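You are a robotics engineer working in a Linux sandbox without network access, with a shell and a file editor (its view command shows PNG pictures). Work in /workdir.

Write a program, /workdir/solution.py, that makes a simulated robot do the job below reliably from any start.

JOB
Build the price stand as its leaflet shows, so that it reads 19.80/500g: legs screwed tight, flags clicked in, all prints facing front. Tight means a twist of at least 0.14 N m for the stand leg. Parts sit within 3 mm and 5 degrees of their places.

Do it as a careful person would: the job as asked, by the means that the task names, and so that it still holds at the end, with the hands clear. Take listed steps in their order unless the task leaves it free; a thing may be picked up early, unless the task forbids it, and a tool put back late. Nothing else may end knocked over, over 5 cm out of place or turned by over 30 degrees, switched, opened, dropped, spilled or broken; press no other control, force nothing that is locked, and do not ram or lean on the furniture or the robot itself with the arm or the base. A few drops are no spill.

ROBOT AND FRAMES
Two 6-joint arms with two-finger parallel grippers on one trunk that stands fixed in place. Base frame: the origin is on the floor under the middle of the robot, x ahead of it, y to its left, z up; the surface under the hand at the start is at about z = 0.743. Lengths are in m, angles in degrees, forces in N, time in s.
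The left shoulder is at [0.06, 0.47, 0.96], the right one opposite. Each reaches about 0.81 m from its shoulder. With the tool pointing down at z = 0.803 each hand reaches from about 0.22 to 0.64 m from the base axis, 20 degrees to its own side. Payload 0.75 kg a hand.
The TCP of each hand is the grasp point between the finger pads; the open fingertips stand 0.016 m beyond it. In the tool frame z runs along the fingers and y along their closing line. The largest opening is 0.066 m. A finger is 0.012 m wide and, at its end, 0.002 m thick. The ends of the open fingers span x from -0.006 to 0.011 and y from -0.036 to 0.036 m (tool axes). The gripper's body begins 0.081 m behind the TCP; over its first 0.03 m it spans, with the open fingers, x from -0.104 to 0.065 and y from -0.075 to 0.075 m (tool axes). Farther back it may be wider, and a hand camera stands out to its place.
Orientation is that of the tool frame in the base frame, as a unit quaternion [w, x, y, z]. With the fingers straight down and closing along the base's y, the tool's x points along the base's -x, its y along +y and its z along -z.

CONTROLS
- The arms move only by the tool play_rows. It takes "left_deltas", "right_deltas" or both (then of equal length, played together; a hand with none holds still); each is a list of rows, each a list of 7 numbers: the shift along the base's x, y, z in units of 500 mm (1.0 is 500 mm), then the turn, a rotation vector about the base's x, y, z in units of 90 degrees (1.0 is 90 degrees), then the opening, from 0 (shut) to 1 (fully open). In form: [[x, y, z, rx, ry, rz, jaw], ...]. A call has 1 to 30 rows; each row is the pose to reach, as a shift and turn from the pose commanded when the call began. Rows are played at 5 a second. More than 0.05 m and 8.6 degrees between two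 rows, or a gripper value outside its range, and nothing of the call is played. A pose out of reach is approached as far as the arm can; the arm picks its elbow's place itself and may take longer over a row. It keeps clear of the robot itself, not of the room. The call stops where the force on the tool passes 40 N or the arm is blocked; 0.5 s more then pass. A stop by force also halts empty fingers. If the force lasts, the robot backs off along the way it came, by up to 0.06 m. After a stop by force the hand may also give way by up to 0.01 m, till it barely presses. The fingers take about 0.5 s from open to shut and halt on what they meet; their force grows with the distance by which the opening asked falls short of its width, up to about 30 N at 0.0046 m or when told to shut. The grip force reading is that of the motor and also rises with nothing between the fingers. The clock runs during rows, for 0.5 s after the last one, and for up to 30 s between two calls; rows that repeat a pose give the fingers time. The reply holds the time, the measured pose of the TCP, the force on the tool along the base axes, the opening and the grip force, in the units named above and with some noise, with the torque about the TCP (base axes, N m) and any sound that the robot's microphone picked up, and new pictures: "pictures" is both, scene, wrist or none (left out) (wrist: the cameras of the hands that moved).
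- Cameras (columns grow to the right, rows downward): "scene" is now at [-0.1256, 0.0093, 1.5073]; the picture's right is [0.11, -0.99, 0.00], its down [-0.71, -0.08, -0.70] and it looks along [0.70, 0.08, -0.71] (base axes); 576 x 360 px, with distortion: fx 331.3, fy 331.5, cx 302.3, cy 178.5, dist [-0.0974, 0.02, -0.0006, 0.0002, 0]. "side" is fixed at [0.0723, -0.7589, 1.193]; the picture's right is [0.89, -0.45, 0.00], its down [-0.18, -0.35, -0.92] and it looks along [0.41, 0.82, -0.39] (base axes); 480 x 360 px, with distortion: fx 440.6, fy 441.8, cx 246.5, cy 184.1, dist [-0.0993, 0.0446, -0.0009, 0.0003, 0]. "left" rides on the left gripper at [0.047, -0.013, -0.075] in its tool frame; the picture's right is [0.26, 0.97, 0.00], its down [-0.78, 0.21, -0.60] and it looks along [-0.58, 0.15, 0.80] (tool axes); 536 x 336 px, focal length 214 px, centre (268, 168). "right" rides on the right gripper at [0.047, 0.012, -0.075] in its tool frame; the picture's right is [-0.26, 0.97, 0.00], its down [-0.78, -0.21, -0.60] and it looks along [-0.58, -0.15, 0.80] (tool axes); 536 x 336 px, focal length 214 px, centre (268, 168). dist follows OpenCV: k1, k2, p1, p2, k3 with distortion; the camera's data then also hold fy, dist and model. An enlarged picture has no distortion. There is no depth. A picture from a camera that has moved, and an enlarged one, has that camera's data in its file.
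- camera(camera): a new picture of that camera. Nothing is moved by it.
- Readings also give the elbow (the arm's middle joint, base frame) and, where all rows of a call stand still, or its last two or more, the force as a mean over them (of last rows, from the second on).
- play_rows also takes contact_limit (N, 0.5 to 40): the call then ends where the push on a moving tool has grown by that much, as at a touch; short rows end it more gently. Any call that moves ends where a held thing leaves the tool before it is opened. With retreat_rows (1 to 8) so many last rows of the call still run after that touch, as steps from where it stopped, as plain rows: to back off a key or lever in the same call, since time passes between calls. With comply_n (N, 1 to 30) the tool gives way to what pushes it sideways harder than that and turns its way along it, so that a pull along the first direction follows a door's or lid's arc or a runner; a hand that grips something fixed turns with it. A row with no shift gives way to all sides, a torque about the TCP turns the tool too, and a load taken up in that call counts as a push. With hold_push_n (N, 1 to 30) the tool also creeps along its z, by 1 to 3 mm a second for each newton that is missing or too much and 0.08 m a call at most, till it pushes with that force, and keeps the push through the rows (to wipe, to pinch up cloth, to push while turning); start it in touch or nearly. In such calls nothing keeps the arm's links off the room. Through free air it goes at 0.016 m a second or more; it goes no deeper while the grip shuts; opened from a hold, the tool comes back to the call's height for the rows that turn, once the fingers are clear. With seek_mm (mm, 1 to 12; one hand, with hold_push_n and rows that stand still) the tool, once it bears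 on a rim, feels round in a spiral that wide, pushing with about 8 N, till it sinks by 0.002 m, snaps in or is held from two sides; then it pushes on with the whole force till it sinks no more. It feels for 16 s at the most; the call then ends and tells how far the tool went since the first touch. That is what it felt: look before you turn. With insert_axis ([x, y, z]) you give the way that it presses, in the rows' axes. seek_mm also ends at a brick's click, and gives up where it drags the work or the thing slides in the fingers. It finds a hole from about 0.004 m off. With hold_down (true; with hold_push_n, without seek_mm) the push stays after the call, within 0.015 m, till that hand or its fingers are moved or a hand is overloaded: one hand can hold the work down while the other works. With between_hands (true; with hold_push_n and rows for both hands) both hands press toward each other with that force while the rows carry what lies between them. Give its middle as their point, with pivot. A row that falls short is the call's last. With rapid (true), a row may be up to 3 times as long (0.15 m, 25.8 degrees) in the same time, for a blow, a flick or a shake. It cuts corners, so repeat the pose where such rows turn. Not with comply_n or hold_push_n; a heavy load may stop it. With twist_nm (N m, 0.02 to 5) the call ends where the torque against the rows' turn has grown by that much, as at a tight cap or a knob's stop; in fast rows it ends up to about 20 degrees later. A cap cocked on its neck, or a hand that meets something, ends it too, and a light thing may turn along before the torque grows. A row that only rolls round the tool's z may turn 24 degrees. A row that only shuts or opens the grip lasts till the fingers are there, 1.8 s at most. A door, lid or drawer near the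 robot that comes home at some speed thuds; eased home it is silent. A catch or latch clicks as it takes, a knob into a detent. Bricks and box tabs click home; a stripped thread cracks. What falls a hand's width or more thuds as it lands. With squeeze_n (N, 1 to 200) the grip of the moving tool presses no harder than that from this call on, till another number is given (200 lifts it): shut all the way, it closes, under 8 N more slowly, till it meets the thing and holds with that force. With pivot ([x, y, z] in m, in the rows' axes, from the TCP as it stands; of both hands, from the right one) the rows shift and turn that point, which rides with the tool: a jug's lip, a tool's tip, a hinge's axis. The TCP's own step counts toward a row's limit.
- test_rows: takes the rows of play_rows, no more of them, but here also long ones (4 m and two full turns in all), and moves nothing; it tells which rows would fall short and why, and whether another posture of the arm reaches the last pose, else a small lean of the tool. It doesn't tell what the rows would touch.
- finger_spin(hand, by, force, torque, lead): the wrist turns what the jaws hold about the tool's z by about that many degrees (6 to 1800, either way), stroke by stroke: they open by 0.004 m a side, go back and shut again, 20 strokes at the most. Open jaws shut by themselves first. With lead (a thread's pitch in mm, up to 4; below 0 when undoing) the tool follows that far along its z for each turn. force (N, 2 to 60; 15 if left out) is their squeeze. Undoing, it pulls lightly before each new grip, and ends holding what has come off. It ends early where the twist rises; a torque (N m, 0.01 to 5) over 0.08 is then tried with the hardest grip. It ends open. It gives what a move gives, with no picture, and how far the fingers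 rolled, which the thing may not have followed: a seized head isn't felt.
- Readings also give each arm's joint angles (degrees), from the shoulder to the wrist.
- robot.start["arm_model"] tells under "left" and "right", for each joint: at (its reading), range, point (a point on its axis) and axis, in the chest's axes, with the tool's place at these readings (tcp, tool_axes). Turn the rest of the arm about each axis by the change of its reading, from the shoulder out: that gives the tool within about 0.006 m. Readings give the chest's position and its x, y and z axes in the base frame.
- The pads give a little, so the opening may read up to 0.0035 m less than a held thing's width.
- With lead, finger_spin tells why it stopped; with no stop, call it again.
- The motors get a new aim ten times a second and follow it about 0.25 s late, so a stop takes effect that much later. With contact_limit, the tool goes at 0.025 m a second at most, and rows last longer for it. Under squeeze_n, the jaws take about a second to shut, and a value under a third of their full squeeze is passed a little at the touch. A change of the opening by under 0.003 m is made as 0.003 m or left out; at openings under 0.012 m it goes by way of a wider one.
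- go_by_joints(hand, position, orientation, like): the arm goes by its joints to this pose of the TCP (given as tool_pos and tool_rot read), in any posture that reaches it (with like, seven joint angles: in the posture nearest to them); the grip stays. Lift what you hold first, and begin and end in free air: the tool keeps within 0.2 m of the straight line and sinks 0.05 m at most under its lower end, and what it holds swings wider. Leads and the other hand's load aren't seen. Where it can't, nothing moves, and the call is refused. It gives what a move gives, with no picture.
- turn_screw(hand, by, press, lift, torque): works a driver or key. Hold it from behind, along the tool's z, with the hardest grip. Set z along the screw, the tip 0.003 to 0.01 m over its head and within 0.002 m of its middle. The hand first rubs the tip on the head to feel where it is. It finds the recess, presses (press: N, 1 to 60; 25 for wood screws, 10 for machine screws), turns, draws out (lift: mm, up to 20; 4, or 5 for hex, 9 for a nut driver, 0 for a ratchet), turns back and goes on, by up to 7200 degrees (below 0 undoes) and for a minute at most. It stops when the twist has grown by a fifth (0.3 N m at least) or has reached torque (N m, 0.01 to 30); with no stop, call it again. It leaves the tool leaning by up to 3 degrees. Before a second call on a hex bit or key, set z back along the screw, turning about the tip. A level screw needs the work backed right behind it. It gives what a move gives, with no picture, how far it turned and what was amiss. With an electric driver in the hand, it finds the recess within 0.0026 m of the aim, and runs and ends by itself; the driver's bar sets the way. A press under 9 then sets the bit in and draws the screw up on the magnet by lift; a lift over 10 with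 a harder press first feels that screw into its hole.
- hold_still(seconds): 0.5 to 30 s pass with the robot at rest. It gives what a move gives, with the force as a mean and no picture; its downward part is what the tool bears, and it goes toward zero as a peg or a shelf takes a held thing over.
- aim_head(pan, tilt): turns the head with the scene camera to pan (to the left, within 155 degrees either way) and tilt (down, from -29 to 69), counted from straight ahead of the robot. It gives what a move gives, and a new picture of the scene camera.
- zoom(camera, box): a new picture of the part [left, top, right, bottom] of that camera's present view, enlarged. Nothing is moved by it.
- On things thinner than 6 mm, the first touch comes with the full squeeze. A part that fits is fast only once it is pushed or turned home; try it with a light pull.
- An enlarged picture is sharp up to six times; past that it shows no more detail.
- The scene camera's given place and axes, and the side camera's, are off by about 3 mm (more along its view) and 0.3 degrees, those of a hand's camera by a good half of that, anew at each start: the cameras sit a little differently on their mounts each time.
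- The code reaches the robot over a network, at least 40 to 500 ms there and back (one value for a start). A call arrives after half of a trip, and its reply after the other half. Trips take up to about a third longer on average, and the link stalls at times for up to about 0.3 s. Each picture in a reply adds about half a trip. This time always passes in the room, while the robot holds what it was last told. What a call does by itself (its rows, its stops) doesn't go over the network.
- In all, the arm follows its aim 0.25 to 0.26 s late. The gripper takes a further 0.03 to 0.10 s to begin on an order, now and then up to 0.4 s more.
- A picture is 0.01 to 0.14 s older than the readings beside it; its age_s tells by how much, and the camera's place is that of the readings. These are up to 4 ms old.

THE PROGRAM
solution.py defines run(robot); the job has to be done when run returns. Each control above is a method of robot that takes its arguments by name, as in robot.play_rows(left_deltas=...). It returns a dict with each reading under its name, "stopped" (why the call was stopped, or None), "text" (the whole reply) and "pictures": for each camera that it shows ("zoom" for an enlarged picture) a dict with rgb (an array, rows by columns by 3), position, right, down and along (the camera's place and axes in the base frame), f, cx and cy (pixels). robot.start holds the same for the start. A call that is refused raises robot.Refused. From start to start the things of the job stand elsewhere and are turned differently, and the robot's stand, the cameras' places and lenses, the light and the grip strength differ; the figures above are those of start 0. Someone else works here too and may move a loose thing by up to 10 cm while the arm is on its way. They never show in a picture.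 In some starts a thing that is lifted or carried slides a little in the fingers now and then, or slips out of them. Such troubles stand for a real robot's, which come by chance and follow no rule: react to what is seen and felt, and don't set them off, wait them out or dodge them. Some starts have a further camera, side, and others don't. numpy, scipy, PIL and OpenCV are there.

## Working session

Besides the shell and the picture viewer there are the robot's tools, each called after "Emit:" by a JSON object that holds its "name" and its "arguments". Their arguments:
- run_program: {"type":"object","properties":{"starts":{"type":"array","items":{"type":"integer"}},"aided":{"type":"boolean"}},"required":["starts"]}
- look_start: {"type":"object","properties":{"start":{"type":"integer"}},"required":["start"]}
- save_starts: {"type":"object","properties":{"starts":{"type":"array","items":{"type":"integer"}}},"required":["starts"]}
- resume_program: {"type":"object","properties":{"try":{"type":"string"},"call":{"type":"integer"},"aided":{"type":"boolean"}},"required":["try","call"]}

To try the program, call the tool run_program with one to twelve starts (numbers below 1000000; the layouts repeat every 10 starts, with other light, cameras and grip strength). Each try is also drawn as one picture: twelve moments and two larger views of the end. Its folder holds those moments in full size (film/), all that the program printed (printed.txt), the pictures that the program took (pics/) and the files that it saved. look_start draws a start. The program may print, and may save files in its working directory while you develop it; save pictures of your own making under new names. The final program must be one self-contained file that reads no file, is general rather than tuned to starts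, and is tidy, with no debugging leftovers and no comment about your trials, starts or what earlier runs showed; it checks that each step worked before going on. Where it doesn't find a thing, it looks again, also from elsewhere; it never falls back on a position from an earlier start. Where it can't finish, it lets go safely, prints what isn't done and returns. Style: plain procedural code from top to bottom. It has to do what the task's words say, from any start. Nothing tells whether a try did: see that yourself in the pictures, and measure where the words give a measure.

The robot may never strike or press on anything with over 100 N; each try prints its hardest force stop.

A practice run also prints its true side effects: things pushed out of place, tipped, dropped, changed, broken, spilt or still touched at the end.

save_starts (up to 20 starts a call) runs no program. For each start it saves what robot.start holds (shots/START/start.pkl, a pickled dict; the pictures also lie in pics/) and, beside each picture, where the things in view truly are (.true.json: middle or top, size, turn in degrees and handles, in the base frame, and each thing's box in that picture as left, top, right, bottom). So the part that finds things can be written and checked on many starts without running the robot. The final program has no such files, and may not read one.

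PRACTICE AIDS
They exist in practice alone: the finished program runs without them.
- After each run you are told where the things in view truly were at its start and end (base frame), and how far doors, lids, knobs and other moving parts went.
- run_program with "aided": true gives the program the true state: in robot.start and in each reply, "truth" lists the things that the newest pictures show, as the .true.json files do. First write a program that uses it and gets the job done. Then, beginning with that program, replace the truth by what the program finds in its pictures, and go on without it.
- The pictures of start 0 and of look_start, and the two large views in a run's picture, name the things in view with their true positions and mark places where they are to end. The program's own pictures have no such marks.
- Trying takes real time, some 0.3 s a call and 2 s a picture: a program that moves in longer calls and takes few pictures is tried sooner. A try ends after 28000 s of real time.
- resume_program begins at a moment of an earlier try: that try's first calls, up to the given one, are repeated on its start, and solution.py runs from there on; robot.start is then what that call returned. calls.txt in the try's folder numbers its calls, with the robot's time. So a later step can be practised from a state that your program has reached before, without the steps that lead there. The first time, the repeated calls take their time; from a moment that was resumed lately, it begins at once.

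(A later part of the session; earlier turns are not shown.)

View /workdir/tmp/s.png

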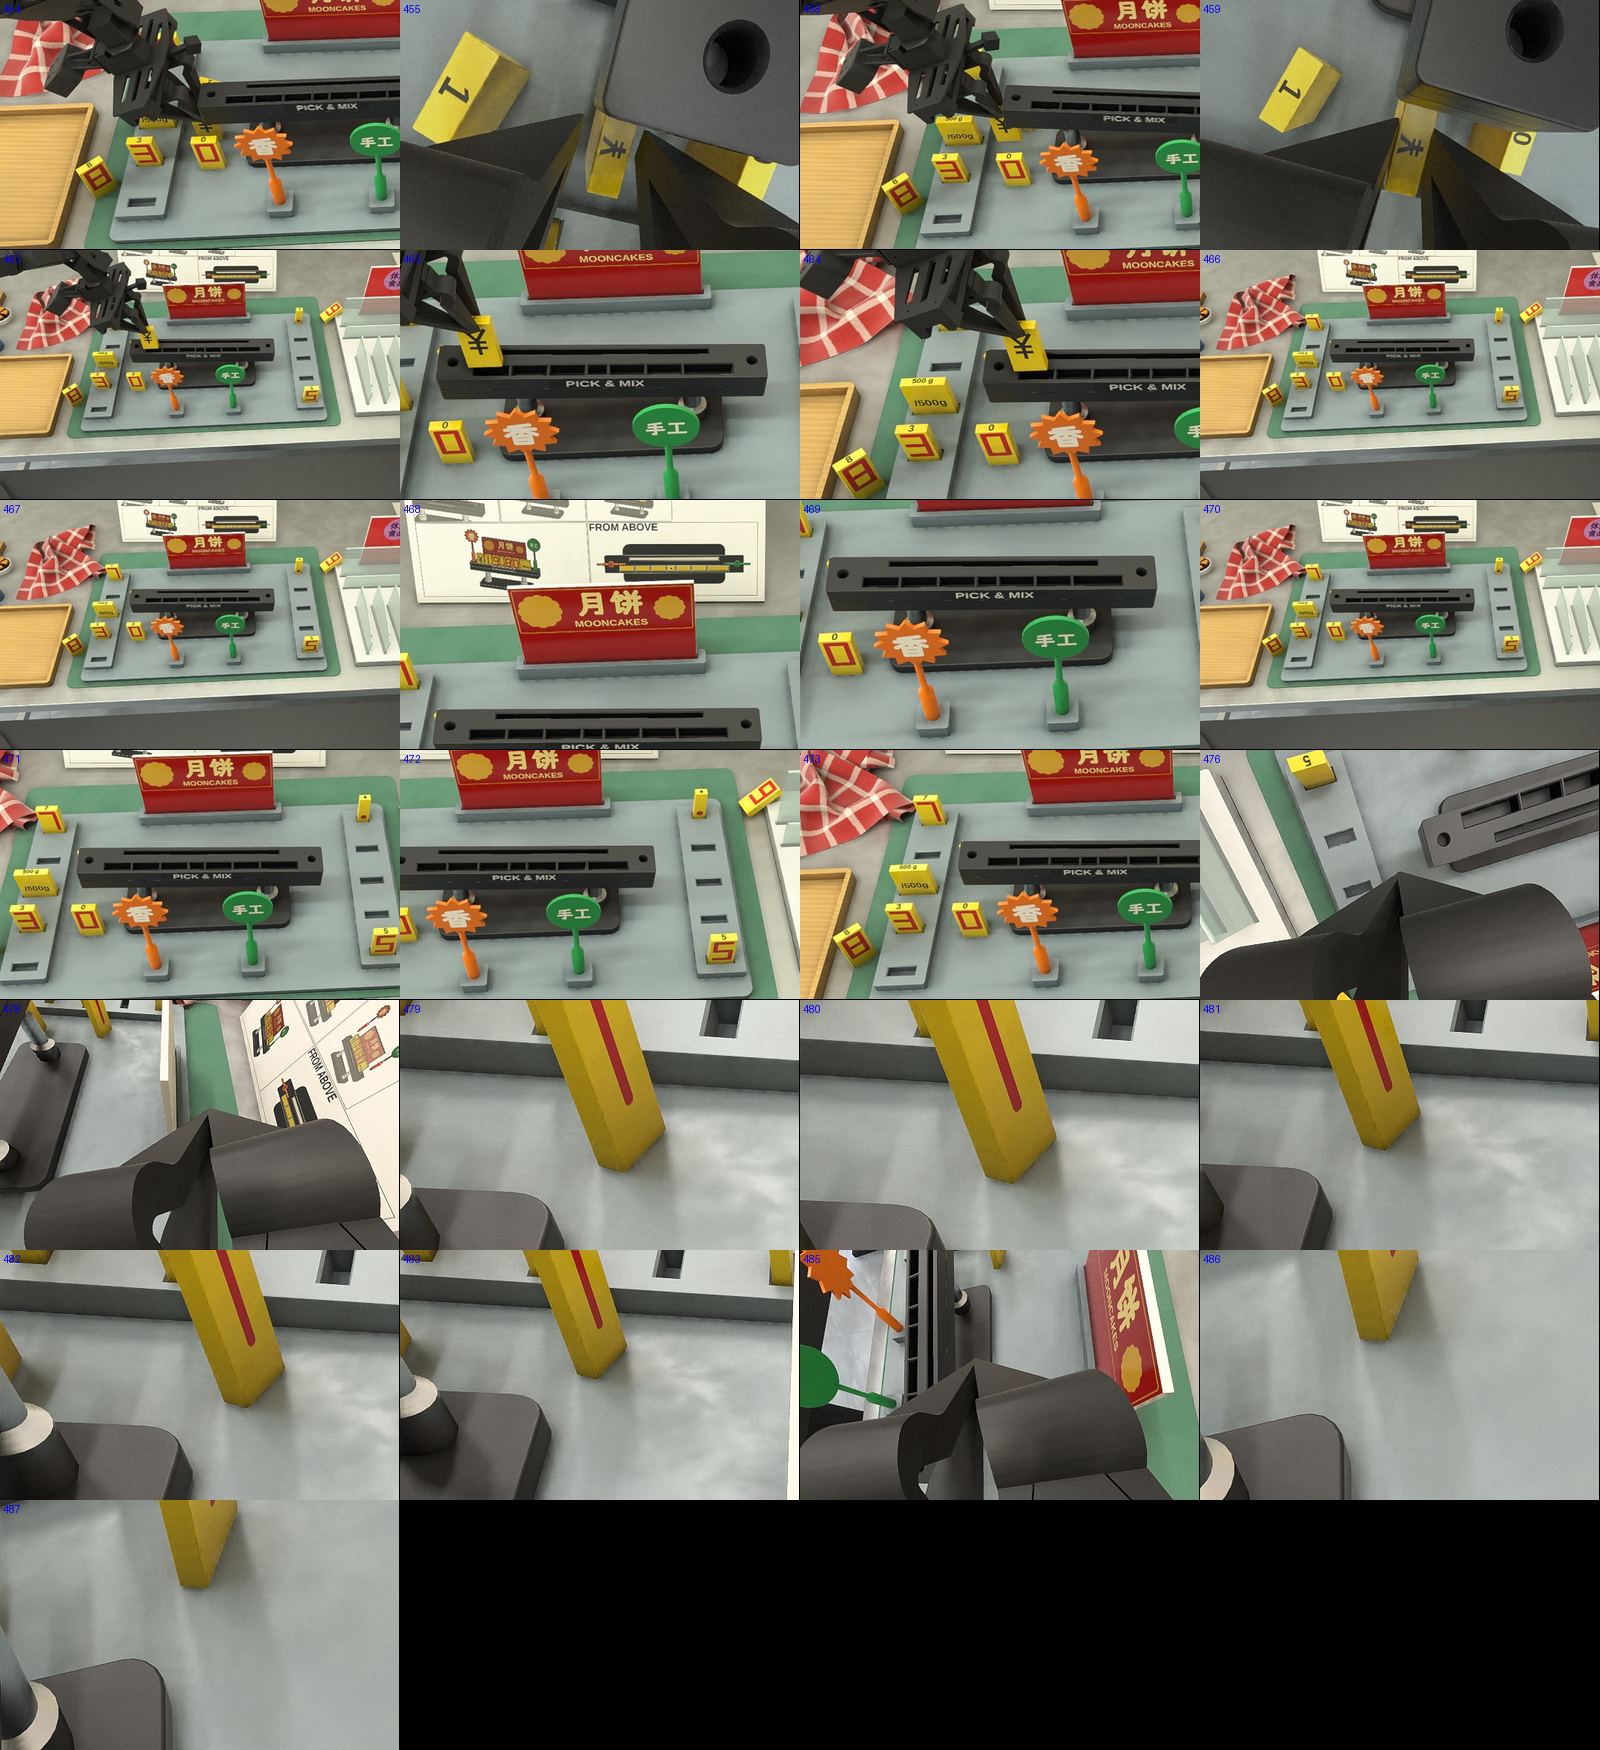

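```bash
cd /workdir; cat src/p5*.py
```

```text
# ---------------------------------------------------------------------------- finding things

COUNTS = {"card": 1, "star": 1, "round": 1, "rail": 1, "foot": 1,
          "tile44": 1, "tile30": 8, "tile16": 1, "leg": 2}
BONUS = {"lying": 0.0, "leaning": -0.1}
LEAST_MARK = {"card": 1.15, "star": 1.42, "round": 1.42}
WORK_AREA = np.array([(x, y, 0.0) for x in (-235, 270) for y in (-370, 370)])


def outline_of(shape):
    """Some of the edge samples of a shape, with its turned parts taken as prisms."""
    edges = [shape["edges"]]
    for x, y, profile in shape["lathes"]:
        for (r0, z0), (r1, z1) in zip(profile, profile[1:]):
            for a in np.arange(12 if z1 - z0 > 3 else 0) * 30:
                out, n1, n2 = rot(np.outer((a + np.array([0, -15, 15])) * DEG, EZ)) @ EX
                edges.append(line((x, y, z0) + r0 * out, (x, y, z1) + r1 * out, n1, n2))
    edges = np.vstack(edges)
    edges = edges[(edges[:, 6:9] * edges[:, 9:]).sum(1) < 0.99]
    return edges[::len(edges) // (280 if shape["lathes"] else 80)]


OUTLINES = {kind: outline_of(shape) for kind, shape in SHAPES.items()}


def tint(view, colour):
    """How far each pixel has a colour, from 0 to 1."""
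    r, g, b = np.moveaxis(view["tones"] ** 2, 2, 0)
    most = np.maximum(r, g)
    u, v = (g - b) / most, (r - g) / most
    tests = {"yellow": (u - 0.8 * v - 0.25, v + 0.14, 0.33 - v),
             "orange": (u - 0.18, v - 0.33, 0.75 - v), "red": (v - 0.65, 0.18 - u),
             "green": (u - 0.3, -v - 0.48), "steel": (0 * u - 0.02, 0.1 - np.hypot(u, v) / 2),
             "dark": (0.62 - most / np.median(most), 0.25 - np.abs(u), 0.25 - np.abs(v))}
    return np.clip(0.5 + np.min(tests[colour], 0) / 0.1, 0, 1)


def open_pixels(view, names):
    """The pixels that show neither the robot nor the named parts."""
    mask = np.ones(view["rgb"].shape[:2], np.float32)
    for name in names:
        for box in shape_of(name)["boxes"] + np.tile([-1, 1], 3):
            points = [(x, y, z) for x in box[:2] for y in box[2:4] for z in box[4:]]
            pixels, depth = project(view, apply(where(name), points))
            if depth.min() > 10:
                cv2.fillConvexPoly(mask, cv2.convexHull(np.int32(pixels.round())), 0)
    middles, radii = view["balls"]
    for pixel, depth, radius in zip(*project(view, middles), radii):
        if depth > radius + 15:
            cv2.circle(mask, np.int32(pixel).tolist(), int(view["f"] * 1.2 * radius / depth), 0, -1)
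    return mask


def outline_scores(view, kind, T, layers, blur):
    """How well the outlines of a part at these poses lie on edges and enclose its colour."""
    edges, scores = OUTLINES[kind], []
    points, n1, n2 = edges[:, :3], edges[:, 6:9], edges[:, 9:]
    sharp = (n1 * n2).sum(1) < 0.8
    for T in np.array_split(T, len(T) // 2000 + 1):
        eye = apply(inv(T), view["T"][:3, 3])
        one, two = (eye @ n.T > (points * n).sum(1) for n in (n1, n2))
        i, j = np.nonzero((one != two) | (one & sharp))
        on, along, inside = (project(view, apply(T, points + d)[i, j])[0]
                             for d in (0, edges[:, 3:6], -2 * (n1 + n2)))
        within, beyond = (sample(layers, p, cv2.BORDER_CONSTANT) for p in (inside, 2 * on - inside))
        value = edge_agreement(view, on, unit(along - on), blur) + within[:, 0]
        value -= 0.5 * beyond[:, 0] * (one != two)[i, j]
        scores.append(np.bincount(i, within[:, 1] * value, len(T))
                      / np.bincount(i, 0.75 * within[:, 1] + 0.25, len(T)))
    return np.concatenate(scores)


def terrain(points, names):
    """The height of the table, or of the named parts, under each point."""
    heights = np.full(len(points), TABLE_TOP)
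    for T, half in solids([name for name in parts if name not in names]):
        over = (np.abs(apply(T, points)[:, :2]) < half[:2]).all(1)
        heights[over] = np.maximum(heights[over], inv(T)[2, 3] + half[2])
    return heights


def lying_poses(kind):
    """The ways a loose part can rest over the origin, and whether each is a leaning one."""
    tilts = {"leg": (0, 96.6), "foot": (0,), "rail": (0, 90), "card": (0, 90, 20, 45, 70),
             "star": (0, 92), "round": (0, 92)}.get(kind, (0, 90, 25, 45, 65))
    ways = [(turn(EY, tilt * DEG), "leaning" if 0 < tilt < 90 else "lying",
             360 if tilt % 90 else 180) for tilt in tilts]
    ways += [(turn(EX, 90 * DEG), "lying", 180)] * kind.startswith("tile")
    shape, poses = SHAPES[kind], []
    for T, rest, span in ways:
        T = T @ pose(-shape["centre"])
        T = up(-apply(T, shape["edges"][:, :3])[:, 2].min()) @ T
        step = 15 if shape["radius"] < 60 else 6
        poses += [(turn(EZ, a * DEG) @ T, rest) for a in range(0, span, step)]
    return poses


def seats(kind):
    """The holders that a kind of part can sit in, as the parts they belong to and poses there."""
    if kind.startswith("tile"):
        places = [("board", (x, y, 29)) for x, y in RACK_SLOTS]
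        places += [("rail", (POCKET_X, y, RAIL_TOP - POCKET_DEPTH + 28))
                   for y, width in POCKETS.values() if width >= int(kind[4:])]
    elif kind in ("star", "round"):
        places = [(parent, (x, s * y, z)) for s in (-1, 1)
                  for parent, x, y, z in (("board", -125, 60, 16),
                                          ("rail", 0, HOLE_Y, RAIL_TOP + 1))]
    else:
        places = {"card": [("board", (140, 0, 1)), ("rail", (SLOT_X, 0, RAIL_TOP - SLOT_DEPTH))],
                  "leg": [("foot", (0, y, FOOT_TOP + 4)) for y in (-STUD_Y, STUD_Y)],
                  "rail": [("foot", (0, 0, FOOT_TOP + LEG_SHOULDER))], "foot": []}[kind]
    yaws = np.arange(0, 180, 12) if kind in ("star", "round") else (0,)
    return [(parent, pose(p) @ turn(EZ, a * DEG)) for parent, p in places for a in yaws
            if known(parent) and (parent != "rail" or parts["rail"]["seated"])]


def heart_of(kind):
    """The point in the midst of a part's colour."""
    return np.array((0, 0, 112.0)) if kind in ("star", "round") else SHAPES[kind]["centre"]


def candidates(view, kind, aim, reach):
    """The best different poses for a part that shows within a reach of a point in the view."""
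    shape, layers, scale = SHAPES[kind], layers_for(view, kind), pixels_per_mm(view, aim)
    step = max(3, shape["radius"] / 12)
    grid = np.meshgrid(*(np.arange(a, b, step) for a, b in WORK_AREA[::3, :2].T), 0)
    grid = np.reshape(grid, (3, -1)).T
    grid[:, 2] = terrain(grid, ["board"] + ["foot"] * known("foot"))
    raised = np.c_[grid[:, :2], terrain(grid, ["rail"] * known("rail"))]
    grid = np.vstack([grid, raised[raised[:, 2] > grid[:, 2]]])
    ray = unit(aim - view["T"][:3, 3])
    grid = grid[np.linalg.norm(np.cross(grid - aim, ray), axis=1) < reach + shape["radius"]]
    busy = 5 * scale * np.linalg.norm(edge_field(view, 0), axis=2) * layers[..., 1]
    seeds = cv2.GaussianBlur(busy if kind == "leg" else layers[..., 0], (0, 0), 3 * scale)
    poses = [where(parent) @ T for parent, T in seats(kind)]
    rests = [parent for parent, _ in seats(kind)]
    for T, rest in lying_poses(kind):
        pixels = project(view, grid + apply(T, heart_of(kind)))[0]
        shows = sample(seeds, pixels, cv2.BORDER_CONSTANT) > 0.4
        poses += list(pose(grid[shows]) @ T)
        rests += [rest] * shows.sum()
    poses, rests = np.reshape(poses, (-1, 4, 4)), np.array(rests)
    near = np.linalg.norm(np.cross(apply(poses, heart_of(kind)) - aim, ray), axis=1) < reach
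    if not near.any():
        return []
    poses, rests = poses[near], rests[near]
    scores = outline_scores(view, kind, poses, layers, round(max(1, step * scale / 2.5), 1))
    scores += np.array([BONUS.get(rest, 0.25) for rest in rests]) * (0.3 if kind == "leg" else 1)
    scores += 0.012 * np.minimum(terrain(apply(poses, shape["centre"]), ["board"]), 0)
    order, best = np.argsort(-scores)[:8000], []
    poses, rests, scores = poses[order], rests[order], scores[order]
    hearts, axes = apply(poses, heart_of(kind)), np.abs(poses[:, :3, :3])
    left = np.ones(len(order), bool)
    while left.any() and len(best) < 80:
        k = left.argmax()
        best.append(dict(kind=kind, T=poses[k], score=scores[k], rest=str(rests[k]),
                         heart=hearts[k]))
        left &= ((np.linalg.norm(hearts - hearts[k], axis=1) > 4 * step) | (rests != rests[k])
                 | ((np.abs(axes - axes[k]).max((1, 2)) > 0.4) & (reach < 200)))
    return best


def plainly_seated(guess):
    return guess["rest"] not in BONUS and guess["score"] > 1.25


def layers_for(view, kind):
    """For each pixel, whether it has a kind's colour and whether it is still to be explained."""
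    grounds = [name for name in ("board", "rail", "foot") if known(name)]
    covers = [name for name in parts if known(name) and name not in grounds]
    free = open_pixels(view, covers + ["rail"] * (kind == "foot" and known("rail")))
    if kind == "leg":
        for name in grounds:
            edges = seen_edges(view, shape_of(name), where(name), [], 3000, False)
            for pixel in project(view, edges[:, :3])[0]:
                cv2.circle(free, np.int32(pixel.round()).tolist(), 2, 0, -1)
    return np.dstack([tint(view, SHAPES[kind]["colour"]) * free, free]).astype(np.float32)


def settle(view, guess):
    """Refines a candidate in a close view. Returns it with its fit and a mark of its worth."""
    kind, T, shape = guess["kind"], guess["T"], SHAPES[guess["kind"]]
    centre, layers, boxes = apply(T, shape["centre"]), layers_for(view, kind), screens()
    size, loose = max(3, shape["radius"] / 15), guess["rest"] in BONUS
    spread = LOOSE * ((size, size, 0.6, 0.8, 0.8, 8 if size < 4 else 3) if guess["rest"] == "lying"
                      else (4, 4, 2, 10, 10, 10))
    prior = doubt("board" if loose else guess["rest"], view["camera"], centre)
    prior += np.diag(spread ** 2) if loose else spread_at(centre, 1.5 * PLAY[kind], heel(kind, T))

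    def score(d, cov):
        blur = power_of_two(pixels_per_mm(view, centre) * np.sqrt(cov[0, 0]) / 3)
        return (outline_scores(view, kind, twist(d, centre) @ T, layers, blur)
                - 0.004 * (d @ np.linalg.inv(prior) * d).sum(1))

    if loose:
        d = search(score, np.zeros(6), prior, 4, 150)
        T, centre = twist(d, centre) @ T, centre + d[:3]
        prior = np.diag(np.minimum(spread, LOOSE * (1, 1, 1, 3, 3, 2)) ** 2)
    fit = fit_edges([view], shape, T, centre, prior, boxes)
    if fit is None or (loose and overlap(kind, fit["T"], boxes) > 4):
        return None
    outline = outline_scores(view, kind, fit["T"][None], layers, 1.0)[0]
    hull = cv2.convexHull(np.float32(project(view, apply(fit["T"], shape["corners"]))[0]))
    mark = fit["support"] + outline / (1.2 if kind == "leg" else 2) + BONUS.get(guess["rest"], 0.2)
    return dict(guess, fit=fit, spread=spread, outline=outline, mark=mark,
                area=cv2.contourArea(hull))


def overlap(kind, T, boxes):
    """How deep a part at pose T would reach into the boxes."""
    points = apply(T, OUTLINES[kind][:, :3])
    return max((half - np.abs(apply(B, points))).min(1).max() for B, half in boxes)


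def missing(kind):
    return COUNTS[kind] - sum(part["kind"] == kind and not part["lost"] for part in parts.values())


def find_in(view, kinds, aim):
    """Looks for the missing parts of these kinds in a view, and at each likely spot closely."""
    def best_first(view, aim, reach):
        guesses = [g for kind in kinds if missing(kind) for g in candidates(view, kind, aim, reach)]
        return sorted(guesses, key=lambda g: -g["score"] - plainly_seated(g))

    camera, tried, failures = view["camera"], [], 0
    for spot in best_first(view, aim, 1000):
        kind, shape = spot["kind"], SHAPES[spot["kind"]]
        pixel = project(view, spot["heart"][None])[0]
        reach = 0.6 * shape["radius"]
        apart = reach * pixels_per_mm(view, spot["heart"])
        if any(np.linalg.norm(pixel - old) < apart for old in tried):
            continue
        faint = spot["score"] < (0.25 if kind == "leg" else 0.5)
        if failures > 7 or faint or not any(map(missing, kinds)):
            break
        if tried and sample(layers_for(view, kind), pixel)[0, 1] < 0.5 and kind != "leg":
            continue
        tried.append(pixel)
        region = round_about(apply(spot["T"], shape["centre"]), shape["radius"] + 15)
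        close = snap(camera, box_round(camera, region))
        rivals = best_first(close, spot["heart"], reach)
        sorts = [(g["kind"], g["rest"]) for g in rivals]
        rivals = [g for k, g in enumerate(rivals) if k < 3
                  or (g["score"] > rivals[0]["score"] - 0.35 and sorts[k] not in sorts[:k])]
        rivals += [dict(g, T=twist(np.r_[0, 0, 0, np.pi * EZ], g["heart"]) @ g["T"])
                   for g in rivals if g["kind"] == "rail"]
        rivals = [r for r in (settle(close, g) for g in rivals) if r]
        best = max(rivals, key=lambda r: r["mark"] + 0.3 * (np.log(r["area"]) + plainly_seated(r)),
                   default=None)
        if (best and best["fit"]["support"] > 0.65 and best["mark"] > LEAST_MARK.get(kind, 1.25)
                and (best["outline"] > 0.85 or not best["kind"].startswith("tile"))):
            adopt(close, best)
        else:
            failures += 1


def adopt(view, find):
    """Enters a find among the parts, under the first name of its kind that is free."""
    kind, fit, rest = find["kind"], find["fit"], find["rest"]
    names = [kind] if COUNTS[kind] == 1 else [f"{kind} {k}" for k in range(COUNTS[kind])]
    name = next(name for name in names if name not in parts or parts[name]["lost"])
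    ways = [np.eye(4), turn(EZ, np.pi)] if kind in ("foot", "card", "star", "round") else []
    about = max(ways, key=lambda way: front_mark(view, name, fit["T"] @ way), default=np.eye(4))
    T = fit["T"] @ about
    if kind == "foot":
        flat = pose(T[:3, 3] * (1, 1, 0)) @ turn(EZ, np.arctan2(T[1, 0], T[0, 0]))
        put_part(name, kind, flat, 5 * SLIDING)
    else:
        put_part(name, kind, T, find["spread"])
    if rest not in BONUS:
        pin_down(name, rest, inv(where(rest)) @ find["T"] @ about, True)
    parts[name].update({"prints": np.zeros((len(TILES), 4)), "failed grasps": [],
                        "failed places": []})
    absorb(name, view["camera"], middle(name), inv(view["T"]) @ T, fit["info"], fit["pull"])
    read_tile(view, name, T)


def front_mark(view, name, T):
    """How well a view bears out that a part's front is where pose T has it."""
    if name == "foot":
        return T[:3, 0] @ (where(name)[:3, 0] if name in parts else EX)
    facing = -np.sign(apply(inv(T), view["T"][:3, 3])[0])
    if name == "card":
        return facing
    points = [(-2.5 * facing, y, z) for y in range(-12, 13) for z in range(104, 121)]
    colours = sample(view["rgb"], project(view, apply(T, points))[0])
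    return facing * ((colours.min(1) > 0.7 * colours.max(1)).mean() - 0.08)


# ---------------------------------------------------------------------------- reading the tiles
# Each tile gathers evidence for every print and for each of the four ways round that it can be.

TILES = {"yuan": "Y", "one": "1", "nine": "9", "point": ".", "eight": "8", "zero": "0",
         "weight": "/500g", "three": "3", "five": "5", "seven": "7"}
FLIPS = [np.eye(4)] + [turn(axis, np.pi) for axis in (EX, EY, EZ)]
FACES = ((pose((-5, 0, 0), np.c_[-EY, EZ, -EX]), 56), (pose((0, 0, 28), np.c_[-EY, EX, EZ]), 10))
YUAN = np.array([[(-9, 21), (0, 7.5)], [(9, 21), (0, 7.5)], [(0, 7.5), (0, -10)],
                 [(-6.5, 5), (6.5, 5)], [(-6.5, -2.3), (6.5, -2.3)]])
# The large digits are strokes between the corners of a seven-segment figure.
DIGITS = {"1": "gh", "9": "dcabfe", "8": "abfeacd", "0": "abfea", "3": "abdcdfe", "5": "bacdfe",
          "7": "abf"}
NODES = dict(a=(-9.2, 23.5), b=(9.2, 23.5), c=(-9.2, 7.1), d=(9.2, 7.1), e=(-9.2, -9.3),
             f=(9.2, -9.3), g=(0, 23.5), h=(0, -9.3))


def tile_kind(tile):
    return f"tile{POCKETS.get(tile, (0, 30))[1]}"


ROWS = {kind: [k for k, tile in enumerate(TILES) if tile_kind(tile) == kind]
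        for kind in map(tile_kind, TILES)}


def draw_print(tile, height):
    """The ink on a tile's front or on its top end, at two cells a mm."""
    text, front = TILES[tile], height > 10
    ink = np.zeros((10 * height, 10 * int(tile_kind(tile)[4:])), np.uint8)

    def draw(strokes, width):
        pixels = np.array(strokes) * (10, -10) + np.array(ink.shape[::-1]) / 2
        cv2.polylines(ink, np.int32(pixels), False, 255, int(10 * width))

    if text == "Y":
        draw(YUAN if front else 0.21 * (YUAN - (0, 5.5)), 3.2 if front else 1.0)
    elif text == ".":
        draw([[(0, -5 * front)] * 2], 8.5 if front else 3.8)
    elif front and text in DIGITS:
        draw([[NODES[node] for node in DIGITS[text]]], 4.7)
    elif text == "1":
        draw([[(-1.6, 2), (0.2, 3.1), (0.2, -3.1), (-1.8, -3.1), (2, -3.1)]], 1.2)
    else:
        page = cv2.putText(np.zeros((200, 600), np.uint8), text if front else text.strip("/"),
                           (20, 120), cv2.FONT_HERSHEY_SIMPLEX, 3, 255, 13)
        x, y, w, h = cv2.boundingRect(page)
        size = (310, 110) if front else (200, 70) if len(text) > 1 else (49, 74)
        top, left = (ink.shape[0] - size[1]) // 2, (ink.shape[1] - size[0]) // 2
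        ink[top:top + size[1], left:left + size[0]] = cv2.resize(page[y:y + h, x:x + w], size)
    return cv2.resize(np.float32(ink) / 255, None, fx=0.2, fy=0.2, interpolation=cv2.INTER_AREA)


PRINTS = {(tile, height): draw_print(tile, height) for tile in TILES for _, height in FACES}


def ink_edges(tile):
    """The outlines of the strokes on a tile's front; small lettering is left out."""
    ink, face = np.uint8(cv2.resize(PRINTS[tile, 56], None, fx=5, fy=5) > 0.5), FACES[0][0]
    edges = [np.zeros((0, 12))]
    contours = cv2.findContours(ink, cv2.RETR_LIST, cv2.CHAIN_APPROX_NONE)[0]
    for contour in contours if tile != "weight" else ():
        places = (contour[::10, 0] + 0.5 - np.array(ink.shape[::-1]) / 2) / (10, -10)
        points = apply(face, np.c_[places, np.zeros(len(places))])
        along = unit(np.roll(points, 1, 0) - np.roll(points, -1, 0))
        edges.append(np.c_[points, along, np.tile(face[:3, 2], (len(points), 2))])
    return np.vstack(edges)


INK = {tile: ink_edges(tile) for tile in TILES}


def best_reading(name):
    """The likeliest print of a tile and way round, and by how much it leads the next best."""
    rows = ROWS[parts[name]["kind"]]
    evidence = parts[name]["prints"][rows]
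    row, flip = np.unravel_index(evidence.argmax(), evidence.shape)
    return list(TILES)[rows[row]], FLIPS[flip], np.diff(np.sort(evidence, None))[-1]


def printed_shape(name):
    """The shape of a part; that of a tile that has been read takes in the edges of its print."""
    shape = shape_of(name)
    if name.startswith("tile"):
        tile, flip, lead = best_reading(name)
        if lead > 4:
            ink = (INK[tile].reshape(-1, 3) @ flip[:3, :3]).reshape(-1, 12)
            shape = dict(shape, edges=np.vstack([shape["edges"], ink]))
    return shape


def face_costs(view, name, face, height):
    """How badly a face fits a blank and each print; None if the view does not show it."""
    kind, eye = parts[name]["kind"], view["T"][:3, 3]
    width, facing = int(kind[4:]), unit(apply(inv(face), eye))[2]
    if facing < 0.2:
        return None
    v, u = np.mgrid[height / 2 - 0.25:-height / 2:-0.5, 0.25 - width / 2:width / 2:0.5]
    points = apply(face, np.c_[u.ravel(), v.ravel(), 0 * u.ravel()])
    pixels = project(view, points)[0].reshape(u.shape + (2,))
    covered = hidden(points, eye, screens(name), view["balls"], 1).reshape(u.shape)
    shows = ~covered & in_frame(view, pixels)
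    shows = np.float32(shows & (np.abs(u) < width / 2 - 1) & (np.abs(v) < height / 2 - 0.7))
    green = sample(view["tones"], pixels)[..., 1] ** 2
    kernel = np.ones((1, 17) if height == 10 else (17, 17), np.uint8)
    ink = shows * (1 - green / cv2.morphologyEx(green, cv2.MORPH_CLOSE, kernel))
    blur = np.hypot(0.5, 1.2 / np.linalg.norm(pixels[(0, 1), (1, 0)] - pixels[0, 0], axis=1))
    blank = (ink ** 2).sum() + 0.06 ** 2 * ink.size
    costs = np.full(len(TILES), blank)
    for k, tile in enumerate(TILES):
        if tile_kind(tile) == kind:
            glyph = cv2.GaussianBlur(PRINTS[tile, height], (0, 0), blur[0], sigmaY=blur[1])
            cross, energy = (cv2.matchTemplate(np.pad(a, 3), b, cv2.TM_CCORR)
                             for a, b in ((ink, glyph), (shows, glyph ** 2)))
            gain = np.clip(cross / (energy + 1e-6), min(facing, 0.45), 0.9)
            costs[k] += (gain ** 2 * energy - 2 * gain * cross).min()
    return blank, costs


def read_tile(view, name, T):
    """Adds what a view shows of a tile's faces to its evidence."""
    if not name.startswith("tile") or best_reading(name)[2] > 40:
        return
    for face, height in FACES:
        seen = [face_costs(view, name, T @ flip @ face, height) for flip in FLIPS]
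        if any(seen):
            blank = next(blank for blank, _ in filter(None, seen))
            costs = np.transpose([own[1] if own else np.full(len(TILES), blank) for own in seen])
            parts[name]["prints"] -= np.minimum(8 * (costs / costs.min() - 1), 10)


def tile_named(tile):
    """The part that is likeliest to be a tile, turned the way round that its prints show."""
    names = [name for name in parts if parts[name]["kind"] == tile_kind(tile) and known(name)]
    rows = ROWS[tile_kind(tile)]
    table = np.reshape([parts[name]["prints"][rows].max(1) for name in names], (-1, len(rows)))
    for i, j in zip(*linear_sum_assignment(table, maximize=True)):
        if list(TILES)[rows[j]] == tile:
            part, at, cov = parts[names[i]], nodes[names[i]]["at"], state["cov"]
            flip = (part["prints"][rows[j]] + (0.5, 0, 0, 0)).argmax()
            part["prints"] = part["prints"][:, np.arange(4) ^ flip]
            nodes[names[i]]["T"] = nodes[names[i]]["T"] @ FLIPS[flip]
            cov[at] = adjoint(FLIPS[flip]) @ cov[at]
            cov[:, at] = cov[:, at] @ adjoint(FLIPS[flip]).T
            return names[i]
    return None
```

```bash
cd /workdir; cat src/p3*.py
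```

```text
# ---------------------------------------------------------------------------- room and reach

def gaps(middles, radii, boxes):
    """For each set of balls, its least distance from the boxes, up to 30 mm."""
    points = middles.reshape(-1, 3)
    radius = np.tile(radii, len(middles))
    low, high = (points.T - radius - 30).copy(), (points.T + radius + 30).copy()
    least = np.full(len(points), 30.0)
    outer = low.min(1), high.max(1)
    for T, half in boxes:
        centre, reach = -T[:3, 3] @ T[:3, :3], half @ np.abs(T[:3, :3])
        a, b = centre - reach, centre + reach
        if (a < outer[1]).all() and (b > outer[0]).all():
            k = np.flatnonzero((low[2] < b[2]) & (low[1] < b[1]) & (high[1] > a[1])
                               & (low[0] < b[0]) & (high[0] > a[0]))
            beyond = np.maximum(np.abs(apply(T, points[k])) - half, 0)
            least[k] = np.minimum(least[k], np.sqrt((beyond ** 2).sum(1)) - radius[k])
    return least.reshape(len(middles), -1).min(1)


BERTH = 2.0


def obstacles(without=()):
    """All that the hands keep off. Small loose parts topple easily and get a wider berth."""
    boxes = placed_boxes(np.eye(4), SURROUNDINGS) + placed_boxes(where("base"), DECK)
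    for name in (name for name in parts if name not in without):
        berth = BERTH * (is_loose(name) and name != "rail" and not state["daring"])
        boxes += placed_boxes(where(name), shape_of(name)["boxes"] + np.tile([-berth, berth], 3))
    return boxes


def part_balls(shape):
    """Balls that cover a shape, for carrying it."""
    balls = []
    for box in shape["boxes"]:
        low, high = box[::2], box[1::2]
        r = max((high - low).min() / 2, (high - low).max() / 30)
        grid = [np.linspace(a + r, b - r, int((b - a) / (1.6 * r)) + 1) if b - a > 2.1 * r
                else [(a + b) / 2] for a, b in zip(low, high)]
        balls += [(x, y, z, 1.2 * r) for x in grid[0] for y in grid[1] for z in grid[2]]
    return np.array(balls)


def tool_balls(hand, opening, load=None):
    """The balls of a hand with a margin round its body, and those of what it carries."""
    balls = hand_balls(hand, opening)
    balls[:, 3] += np.clip((-balls[:, 2] - 20) / 20, 0, 3)
    if load:
        carried = part_balls(shape_of(load))
        carried[:, :3] = apply(nodes[load]["T"], carried[:, :3])
        balls = np.vstack([balls, carried])
    return balls


def clearance(hand, q, balls, boxes, other_arm=True):
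    middles, radii = arm_balls(true_links(hand, q), balls)
    least = gaps(middles, radii, boxes)
    if other_arm:
        others, sizes = robot_balls([OTHER[hand]])
        big, near = radii > 5, sizes > 5
        near &= (np.abs(others - middles.mean((0, 1))) < np.ptp(middles, axis=(0, 1)) + 150).all(1)
        for other, size in zip(others[near], sizes[near]):
            apart = np.linalg.norm(middles[:, big] - other, axis=2) - radii[big] - size - 10
            least = np.minimum(least, apart.min(1))
    return least


def joints_at(hand, T):
    """The joint readings at which the hand truly has this pose."""
    return joints_for(hand, inv(where("base")) @ T) - joint_error(hand)


def tool_at(hand, q):
    return true_links(hand, q)[6]


def stretch(hand, a, b, balls, boxes):
    """Postures along a straight way in joint space, with their travel and clearance."""
    span = np.linalg.norm(balls[:, :2], axis=1).max()
    count = int(np.abs(b - a) @ (600, 600, 450, 220, 260, span) / 7) + 2
    q = np.linspace(a, b, count)
    tips = apply(links(hand, q)[6], [(0, 0, 30), (-100, 0, -110), (0, 70, -85), (0, -70, -85)])
    travel = np.r_[0, np.cumsum(np.linalg.norm(np.diff(tips, axis=0), axis=2).max(1))]
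    return q, travel, clearance(hand, q, balls, boxes)


def postures_near(hand, q, count, spread):
    """Random postures that hold the hand higher and nearer to its shoulder."""
    T = tool_at(hand, q)
    inward = unit((apply(where("base"), shoulder(hand)) - T[:3, 3]) * (1, 1, 0))
    shifts = rng.uniform(15, 230 / (1 + 2 * spread), (count, 1)) * (
        EZ + inward * rng.uniform(0, 1, (count, 1)) ** 2
        + rng.normal(0, 0.25 + spread, (count, 3)) * (1, 1, 0.3))
    leans = rng.normal(0, 8 * DEG * spread, (count, 3))
    postures = joints_at(hand, twist(np.c_[shifts, leans], T[:3, 3]) @ T)
    return postures[joint_room(postures) > -3 * DEG]


def route(hand, goal, balls, boxes):
    """A free way to a posture as a list of stretches, or None. Ways branch out from both ends
    till they can be joined; the room that they must keep grows with the distance from the ends."""
    def free(a, b, first, last):
        q, travel, room = stretch(hand, a, b, balls, boxes)
        need = np.minimum(first + 0.1 * travel, last + 0.1 * (travel[-1] - travel))
        return (q, room, travel[-1]) if (room >= np.minimum(need, margin)).all() else None

    ends = np.array([arms[hand]["q"], goal])
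    trees = [[dict(q=q, need=room - 1.5, ways=[], length=0)]
             for q, room in zip(ends, clearance(hand, ends, balls, boxes))]
    for count, spread, margin in ((0, 0, 14), (12, 0, 14), (40, 0, 14), (60, 1, 12), (60, 1, 9),
                                  (60, 0.5, 6)):
        for tree in trees:
            highest = sorted(tree, key=lambda node: -tool_at(hand, node["q"])[2, 3])
            stems = tree[:1] + highest[:3] * bool(spread)
            for stem in stems:
                for q in postures_near(hand, stem["q"], count // len(stems), spread):
                    way = free(stem["q"], q, stem["need"], 30)
                    if way:
                        tree.append(dict(q=q, need=stem["need"] + 0.1 * way[2],
                                         ways=stem["ways"] + [way], length=stem["length"] + way[2]))
        pairs = sorted(((a, b) for a in trees[0] for b in trees[1]),
                       key=lambda pair: pair[0]["length"] + pair[1]["length"])
        for a, b in pairs[::1 + len(pairs) // 60]:
            across = free(a["q"], b["q"], a["need"], b["need"])
            if across:
                back = [(q[::-1], room[::-1]) for q, room, _ in b["ways"][::-1]]
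                return [way[:2] for way in a["ways"] + [across]] + back
    return None


# ---------------------------------------------------------------------------- moving
# The servos are soft and have friction, so each command leads its posture by the expected
# sag and drag, and a move ends with the command where the joints do not creep.

SAG = np.array([0, -0.162, -0.15, -0.7, -0.05, -1.8]) * DEG
DRAG = np.array([0.15, 0.2, 0.25, 0.12, 0.1, 0.1]) * DEG
LOAD_DRAG = np.array([0, 0.085, 0.03, 0, 0, 0]) * DEG
STIFFNESS = np.array([43, 265, 227, 10, 37, 10.4])


def command_for(hand, q, direction=0.0, force=np.zeros(3)):
    """The commanded tool pose that holds a posture, drags it along or pushes with a force."""
    frames = links(hand, q)
    torque = weight_torques(hand, frames)
    push = joint_torques(hand, frames, [(5, frames[6][:3, 3], force @ where("base")[:3, :3])])
    drag = DRAG + LOAD_DRAG * np.abs(torque)
    return links(hand, q + SAG * torque + direction * drag + push / STIFFNESS)[6]


def stance(hand):
    """The posture that a hand was last sent to, or after a touch the one that it reads."""
    return arms[hand]["q"] if arms[hand]["aim"] is None else arms[hand]["aim"]


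def commands_along(hand, postures, force=np.zeros(3)):
    direction, commands = np.zeros(6), []
    for before, q in zip([stance(hand), *postures], postures):
        direction = np.clip(direction + (q - before) / (0.05 * DEG), -1, 1)
        commands.append(command_for(hand, q, direction, force))
    return commands


def take_command(hand):
    """Gives a hand a known command where it stands; after a stop the command is not known."""
    robot, arm = state["robot"], arms[hand]
    arm["command"] = T = command_for(hand, stance(hand))
    orientation = np.roll(Rotation.from_matrix(T[:3, :3]).as_quat(), 1)
    try:
        note(robot.go_by_joints(hand=hand, position=(T[:3, 3] / 1000).tolist(),
                                orientation=orientation.tolist(),
                                like=list(state["reply"][hand + "_joint angles"])))
    except robot.Refused:
        pass


def send(commands, **options):
    """Plays each hand's commanded poses as rows. Returns why the robot stopped, or None."""
    for hand in commands:
        if arms[hand]["command"] is None:
            take_command(hand)
    hands, queue = list(commands), list(np.stack(list(commands.values()), 1))
    while queue:
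        rows, first = [], np.array([arms[hand]["command"] for hand in hands])
        last = first
        while queue and len(rows) < 30 and angle(inv(first) @ last).max() < 150 * DEG:
            d = np.array([between(A, B, A[:3, 3]) for A, B in zip(last, queue[0])])
            part = (np.linalg.norm(d.reshape(-1, 2, 3), axis=2) / (48, 8.3 * DEG)).max()
            last = queue.pop(0) if part <= 1 else twist(d / np.ceil(part), last[:, :3, 3]) @ last
            rows.append([np.r_[between(A, B, A[:3, 3]) / np.repeat([500, 90 * DEG], 3),
                               arms[hand]["jaw"] / FULL_OPENING].tolist()
                         for hand, A, B in zip(hands, first, last)])
        deltas = {hand + "_deltas": list(own) for hand, own in zip(hands, zip(*rows))}
        reply = note(state["robot"].play_rows(**deltas, pictures="none", **options))
        for hand, T in zip(hands, last):
            arms[hand]["command"] = T
        if reply["stopped"] or "out of reach" in reply["text"]:
            for hand in HANDS:
                arms[hand].update(command=None, aim=None)
            state["knocks"] += "force on the tool" in reply["text"] or "blocked" in reply["text"]
            return reply["stopped"] or "out of reach"
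    return None


def follow(hand, postures, free=True):
    """Goes through postures, one a row, and comes to rest. Free means that nothing is touched."""
    commands = commands_along(hand, postures)
    stopped = send({hand: commands + commands[-1:] * 3 + [command_for(hand, postures[-1])]})
    arms[hand]["aim"] = postures[-1] if free and not stopped else None
    return not stopped


def travel(hand, T):
    """Moves a hand to a pose by a free way, slowly where room is scarce."""
    arm, goal = arms[hand], joints_at(hand, T)
    if joint_room(goal) < -3 * DEG:
        return False
    balls = tool_balls(hand, arm["opening"] if arm["held"] else arm["jaw"], arm["held"])
    boxes = obstacles([arm["held"]])
    ways = route(hand, goal, balls, boxes)
    if ways is None and clearance(hand, arm["q"][None], balls, boxes)[0] < 2:
        slide(hand, up(LIFT) @ where(hand))
        ways = route(hand, goal, balls, boxes)
    if ways is None:
        return False
    postures = []
    for q, room in ways:
        T = links(hand, q)[6]
        shift = np.linalg.norm(np.diff(T[:, :3, 3], axis=0), axis=1)
        pace = np.clip(room[1:] * 1.5 - 3, 8, 42)
        rows = np.r_[0, np.cumsum(np.maximum(shift / pace, angle(inv(T[:-1]) @ T[1:]) / (7 * DEG)))]
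        steps = np.linspace(0, rows[-1], int(rows[-1]) + 2)[1:]
        part = np.interp(steps, rows, np.linspace(0, 1, len(q)))
        postures += list(q[0] + part[:, None] * (q[-1] - q[0]))
    arm["trim"] = np.zeros(6)
    return follow(hand, np.array(postures))


def trimmed(hand, T):
    """The postures to send a hand to, so that it truly comes to these poses."""
    return joints_at(hand, twist(arms[hand]["trim"], T[..., :3, 3]) @ T)


def slide(hand, T, pace=6.0, free=True, hop=0.0):
    """Moves a hand straight to a pose, allowing for how far it has fallen short of late.
    With a hop it rises on the way, so that it arrives from above."""
    arm, here, start = arms[hand], where(hand), tool_at(hand, stance(hand))
    if arm["aim"] is not None:
        miss = np.clip(between(here, start, here[:3, 3]), -6 * LOOSE, 6 * LOOSE)
        arm["trim"] = 0.4 * arm["trim"] + 0.6 * miss
    d = between(start, twist(arm["trim"], T[:3, 3]) @ T, start[:3, 3])
    length = max(np.linalg.norm(d[:3]), np.linalg.norm(d[3:]) / (0.8 * DEG)) + 4 * hop
    share = np.linspace(0, 1, int(length / pace) + 2)[1:]
    way = up(hop * np.sin(np.pi * share)) @ twist(np.outer(share, d), start[:3, 3]) @ start
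    postures = joints_at(hand, way)
    return joint_room(postures).min() > -5 * DEG and follow(hand, postures, free)


def advance(hand, T):
    """Slides a hand to a pose. False if it cannot, or if its fingers have run into something."""
    if slide(hand, T) and (inv(T) @ where(hand))[2, 3] > -8:
        return True
    arms[hand]["aim"] = None
    return False


def miss_of(hand, T):
    return np.linalg.norm(where(hand)[:3, 3] - T[:3, 3])


def set_jaw(hand, opening):
    arms[hand]["jaw"] = float(np.clip(opening, 0, FULL_OPENING))
    send({hand: [command_for(hand, stance(hand))] * 3})


def park(hand):
    """Takes a hand to its own side, out of the other's way and of the head's view."""
    spot = where("base") @ pose((270, 430 * SIDE[hand], 1090)) @ turn(EY, 180 * DEG)
    return miss_of(hand, spot) < 20 or travel(hand, spot)


def make_room(hand):
    if not arms[OTHER[hand]]["held"]:
        park(OTHER[hand])
```

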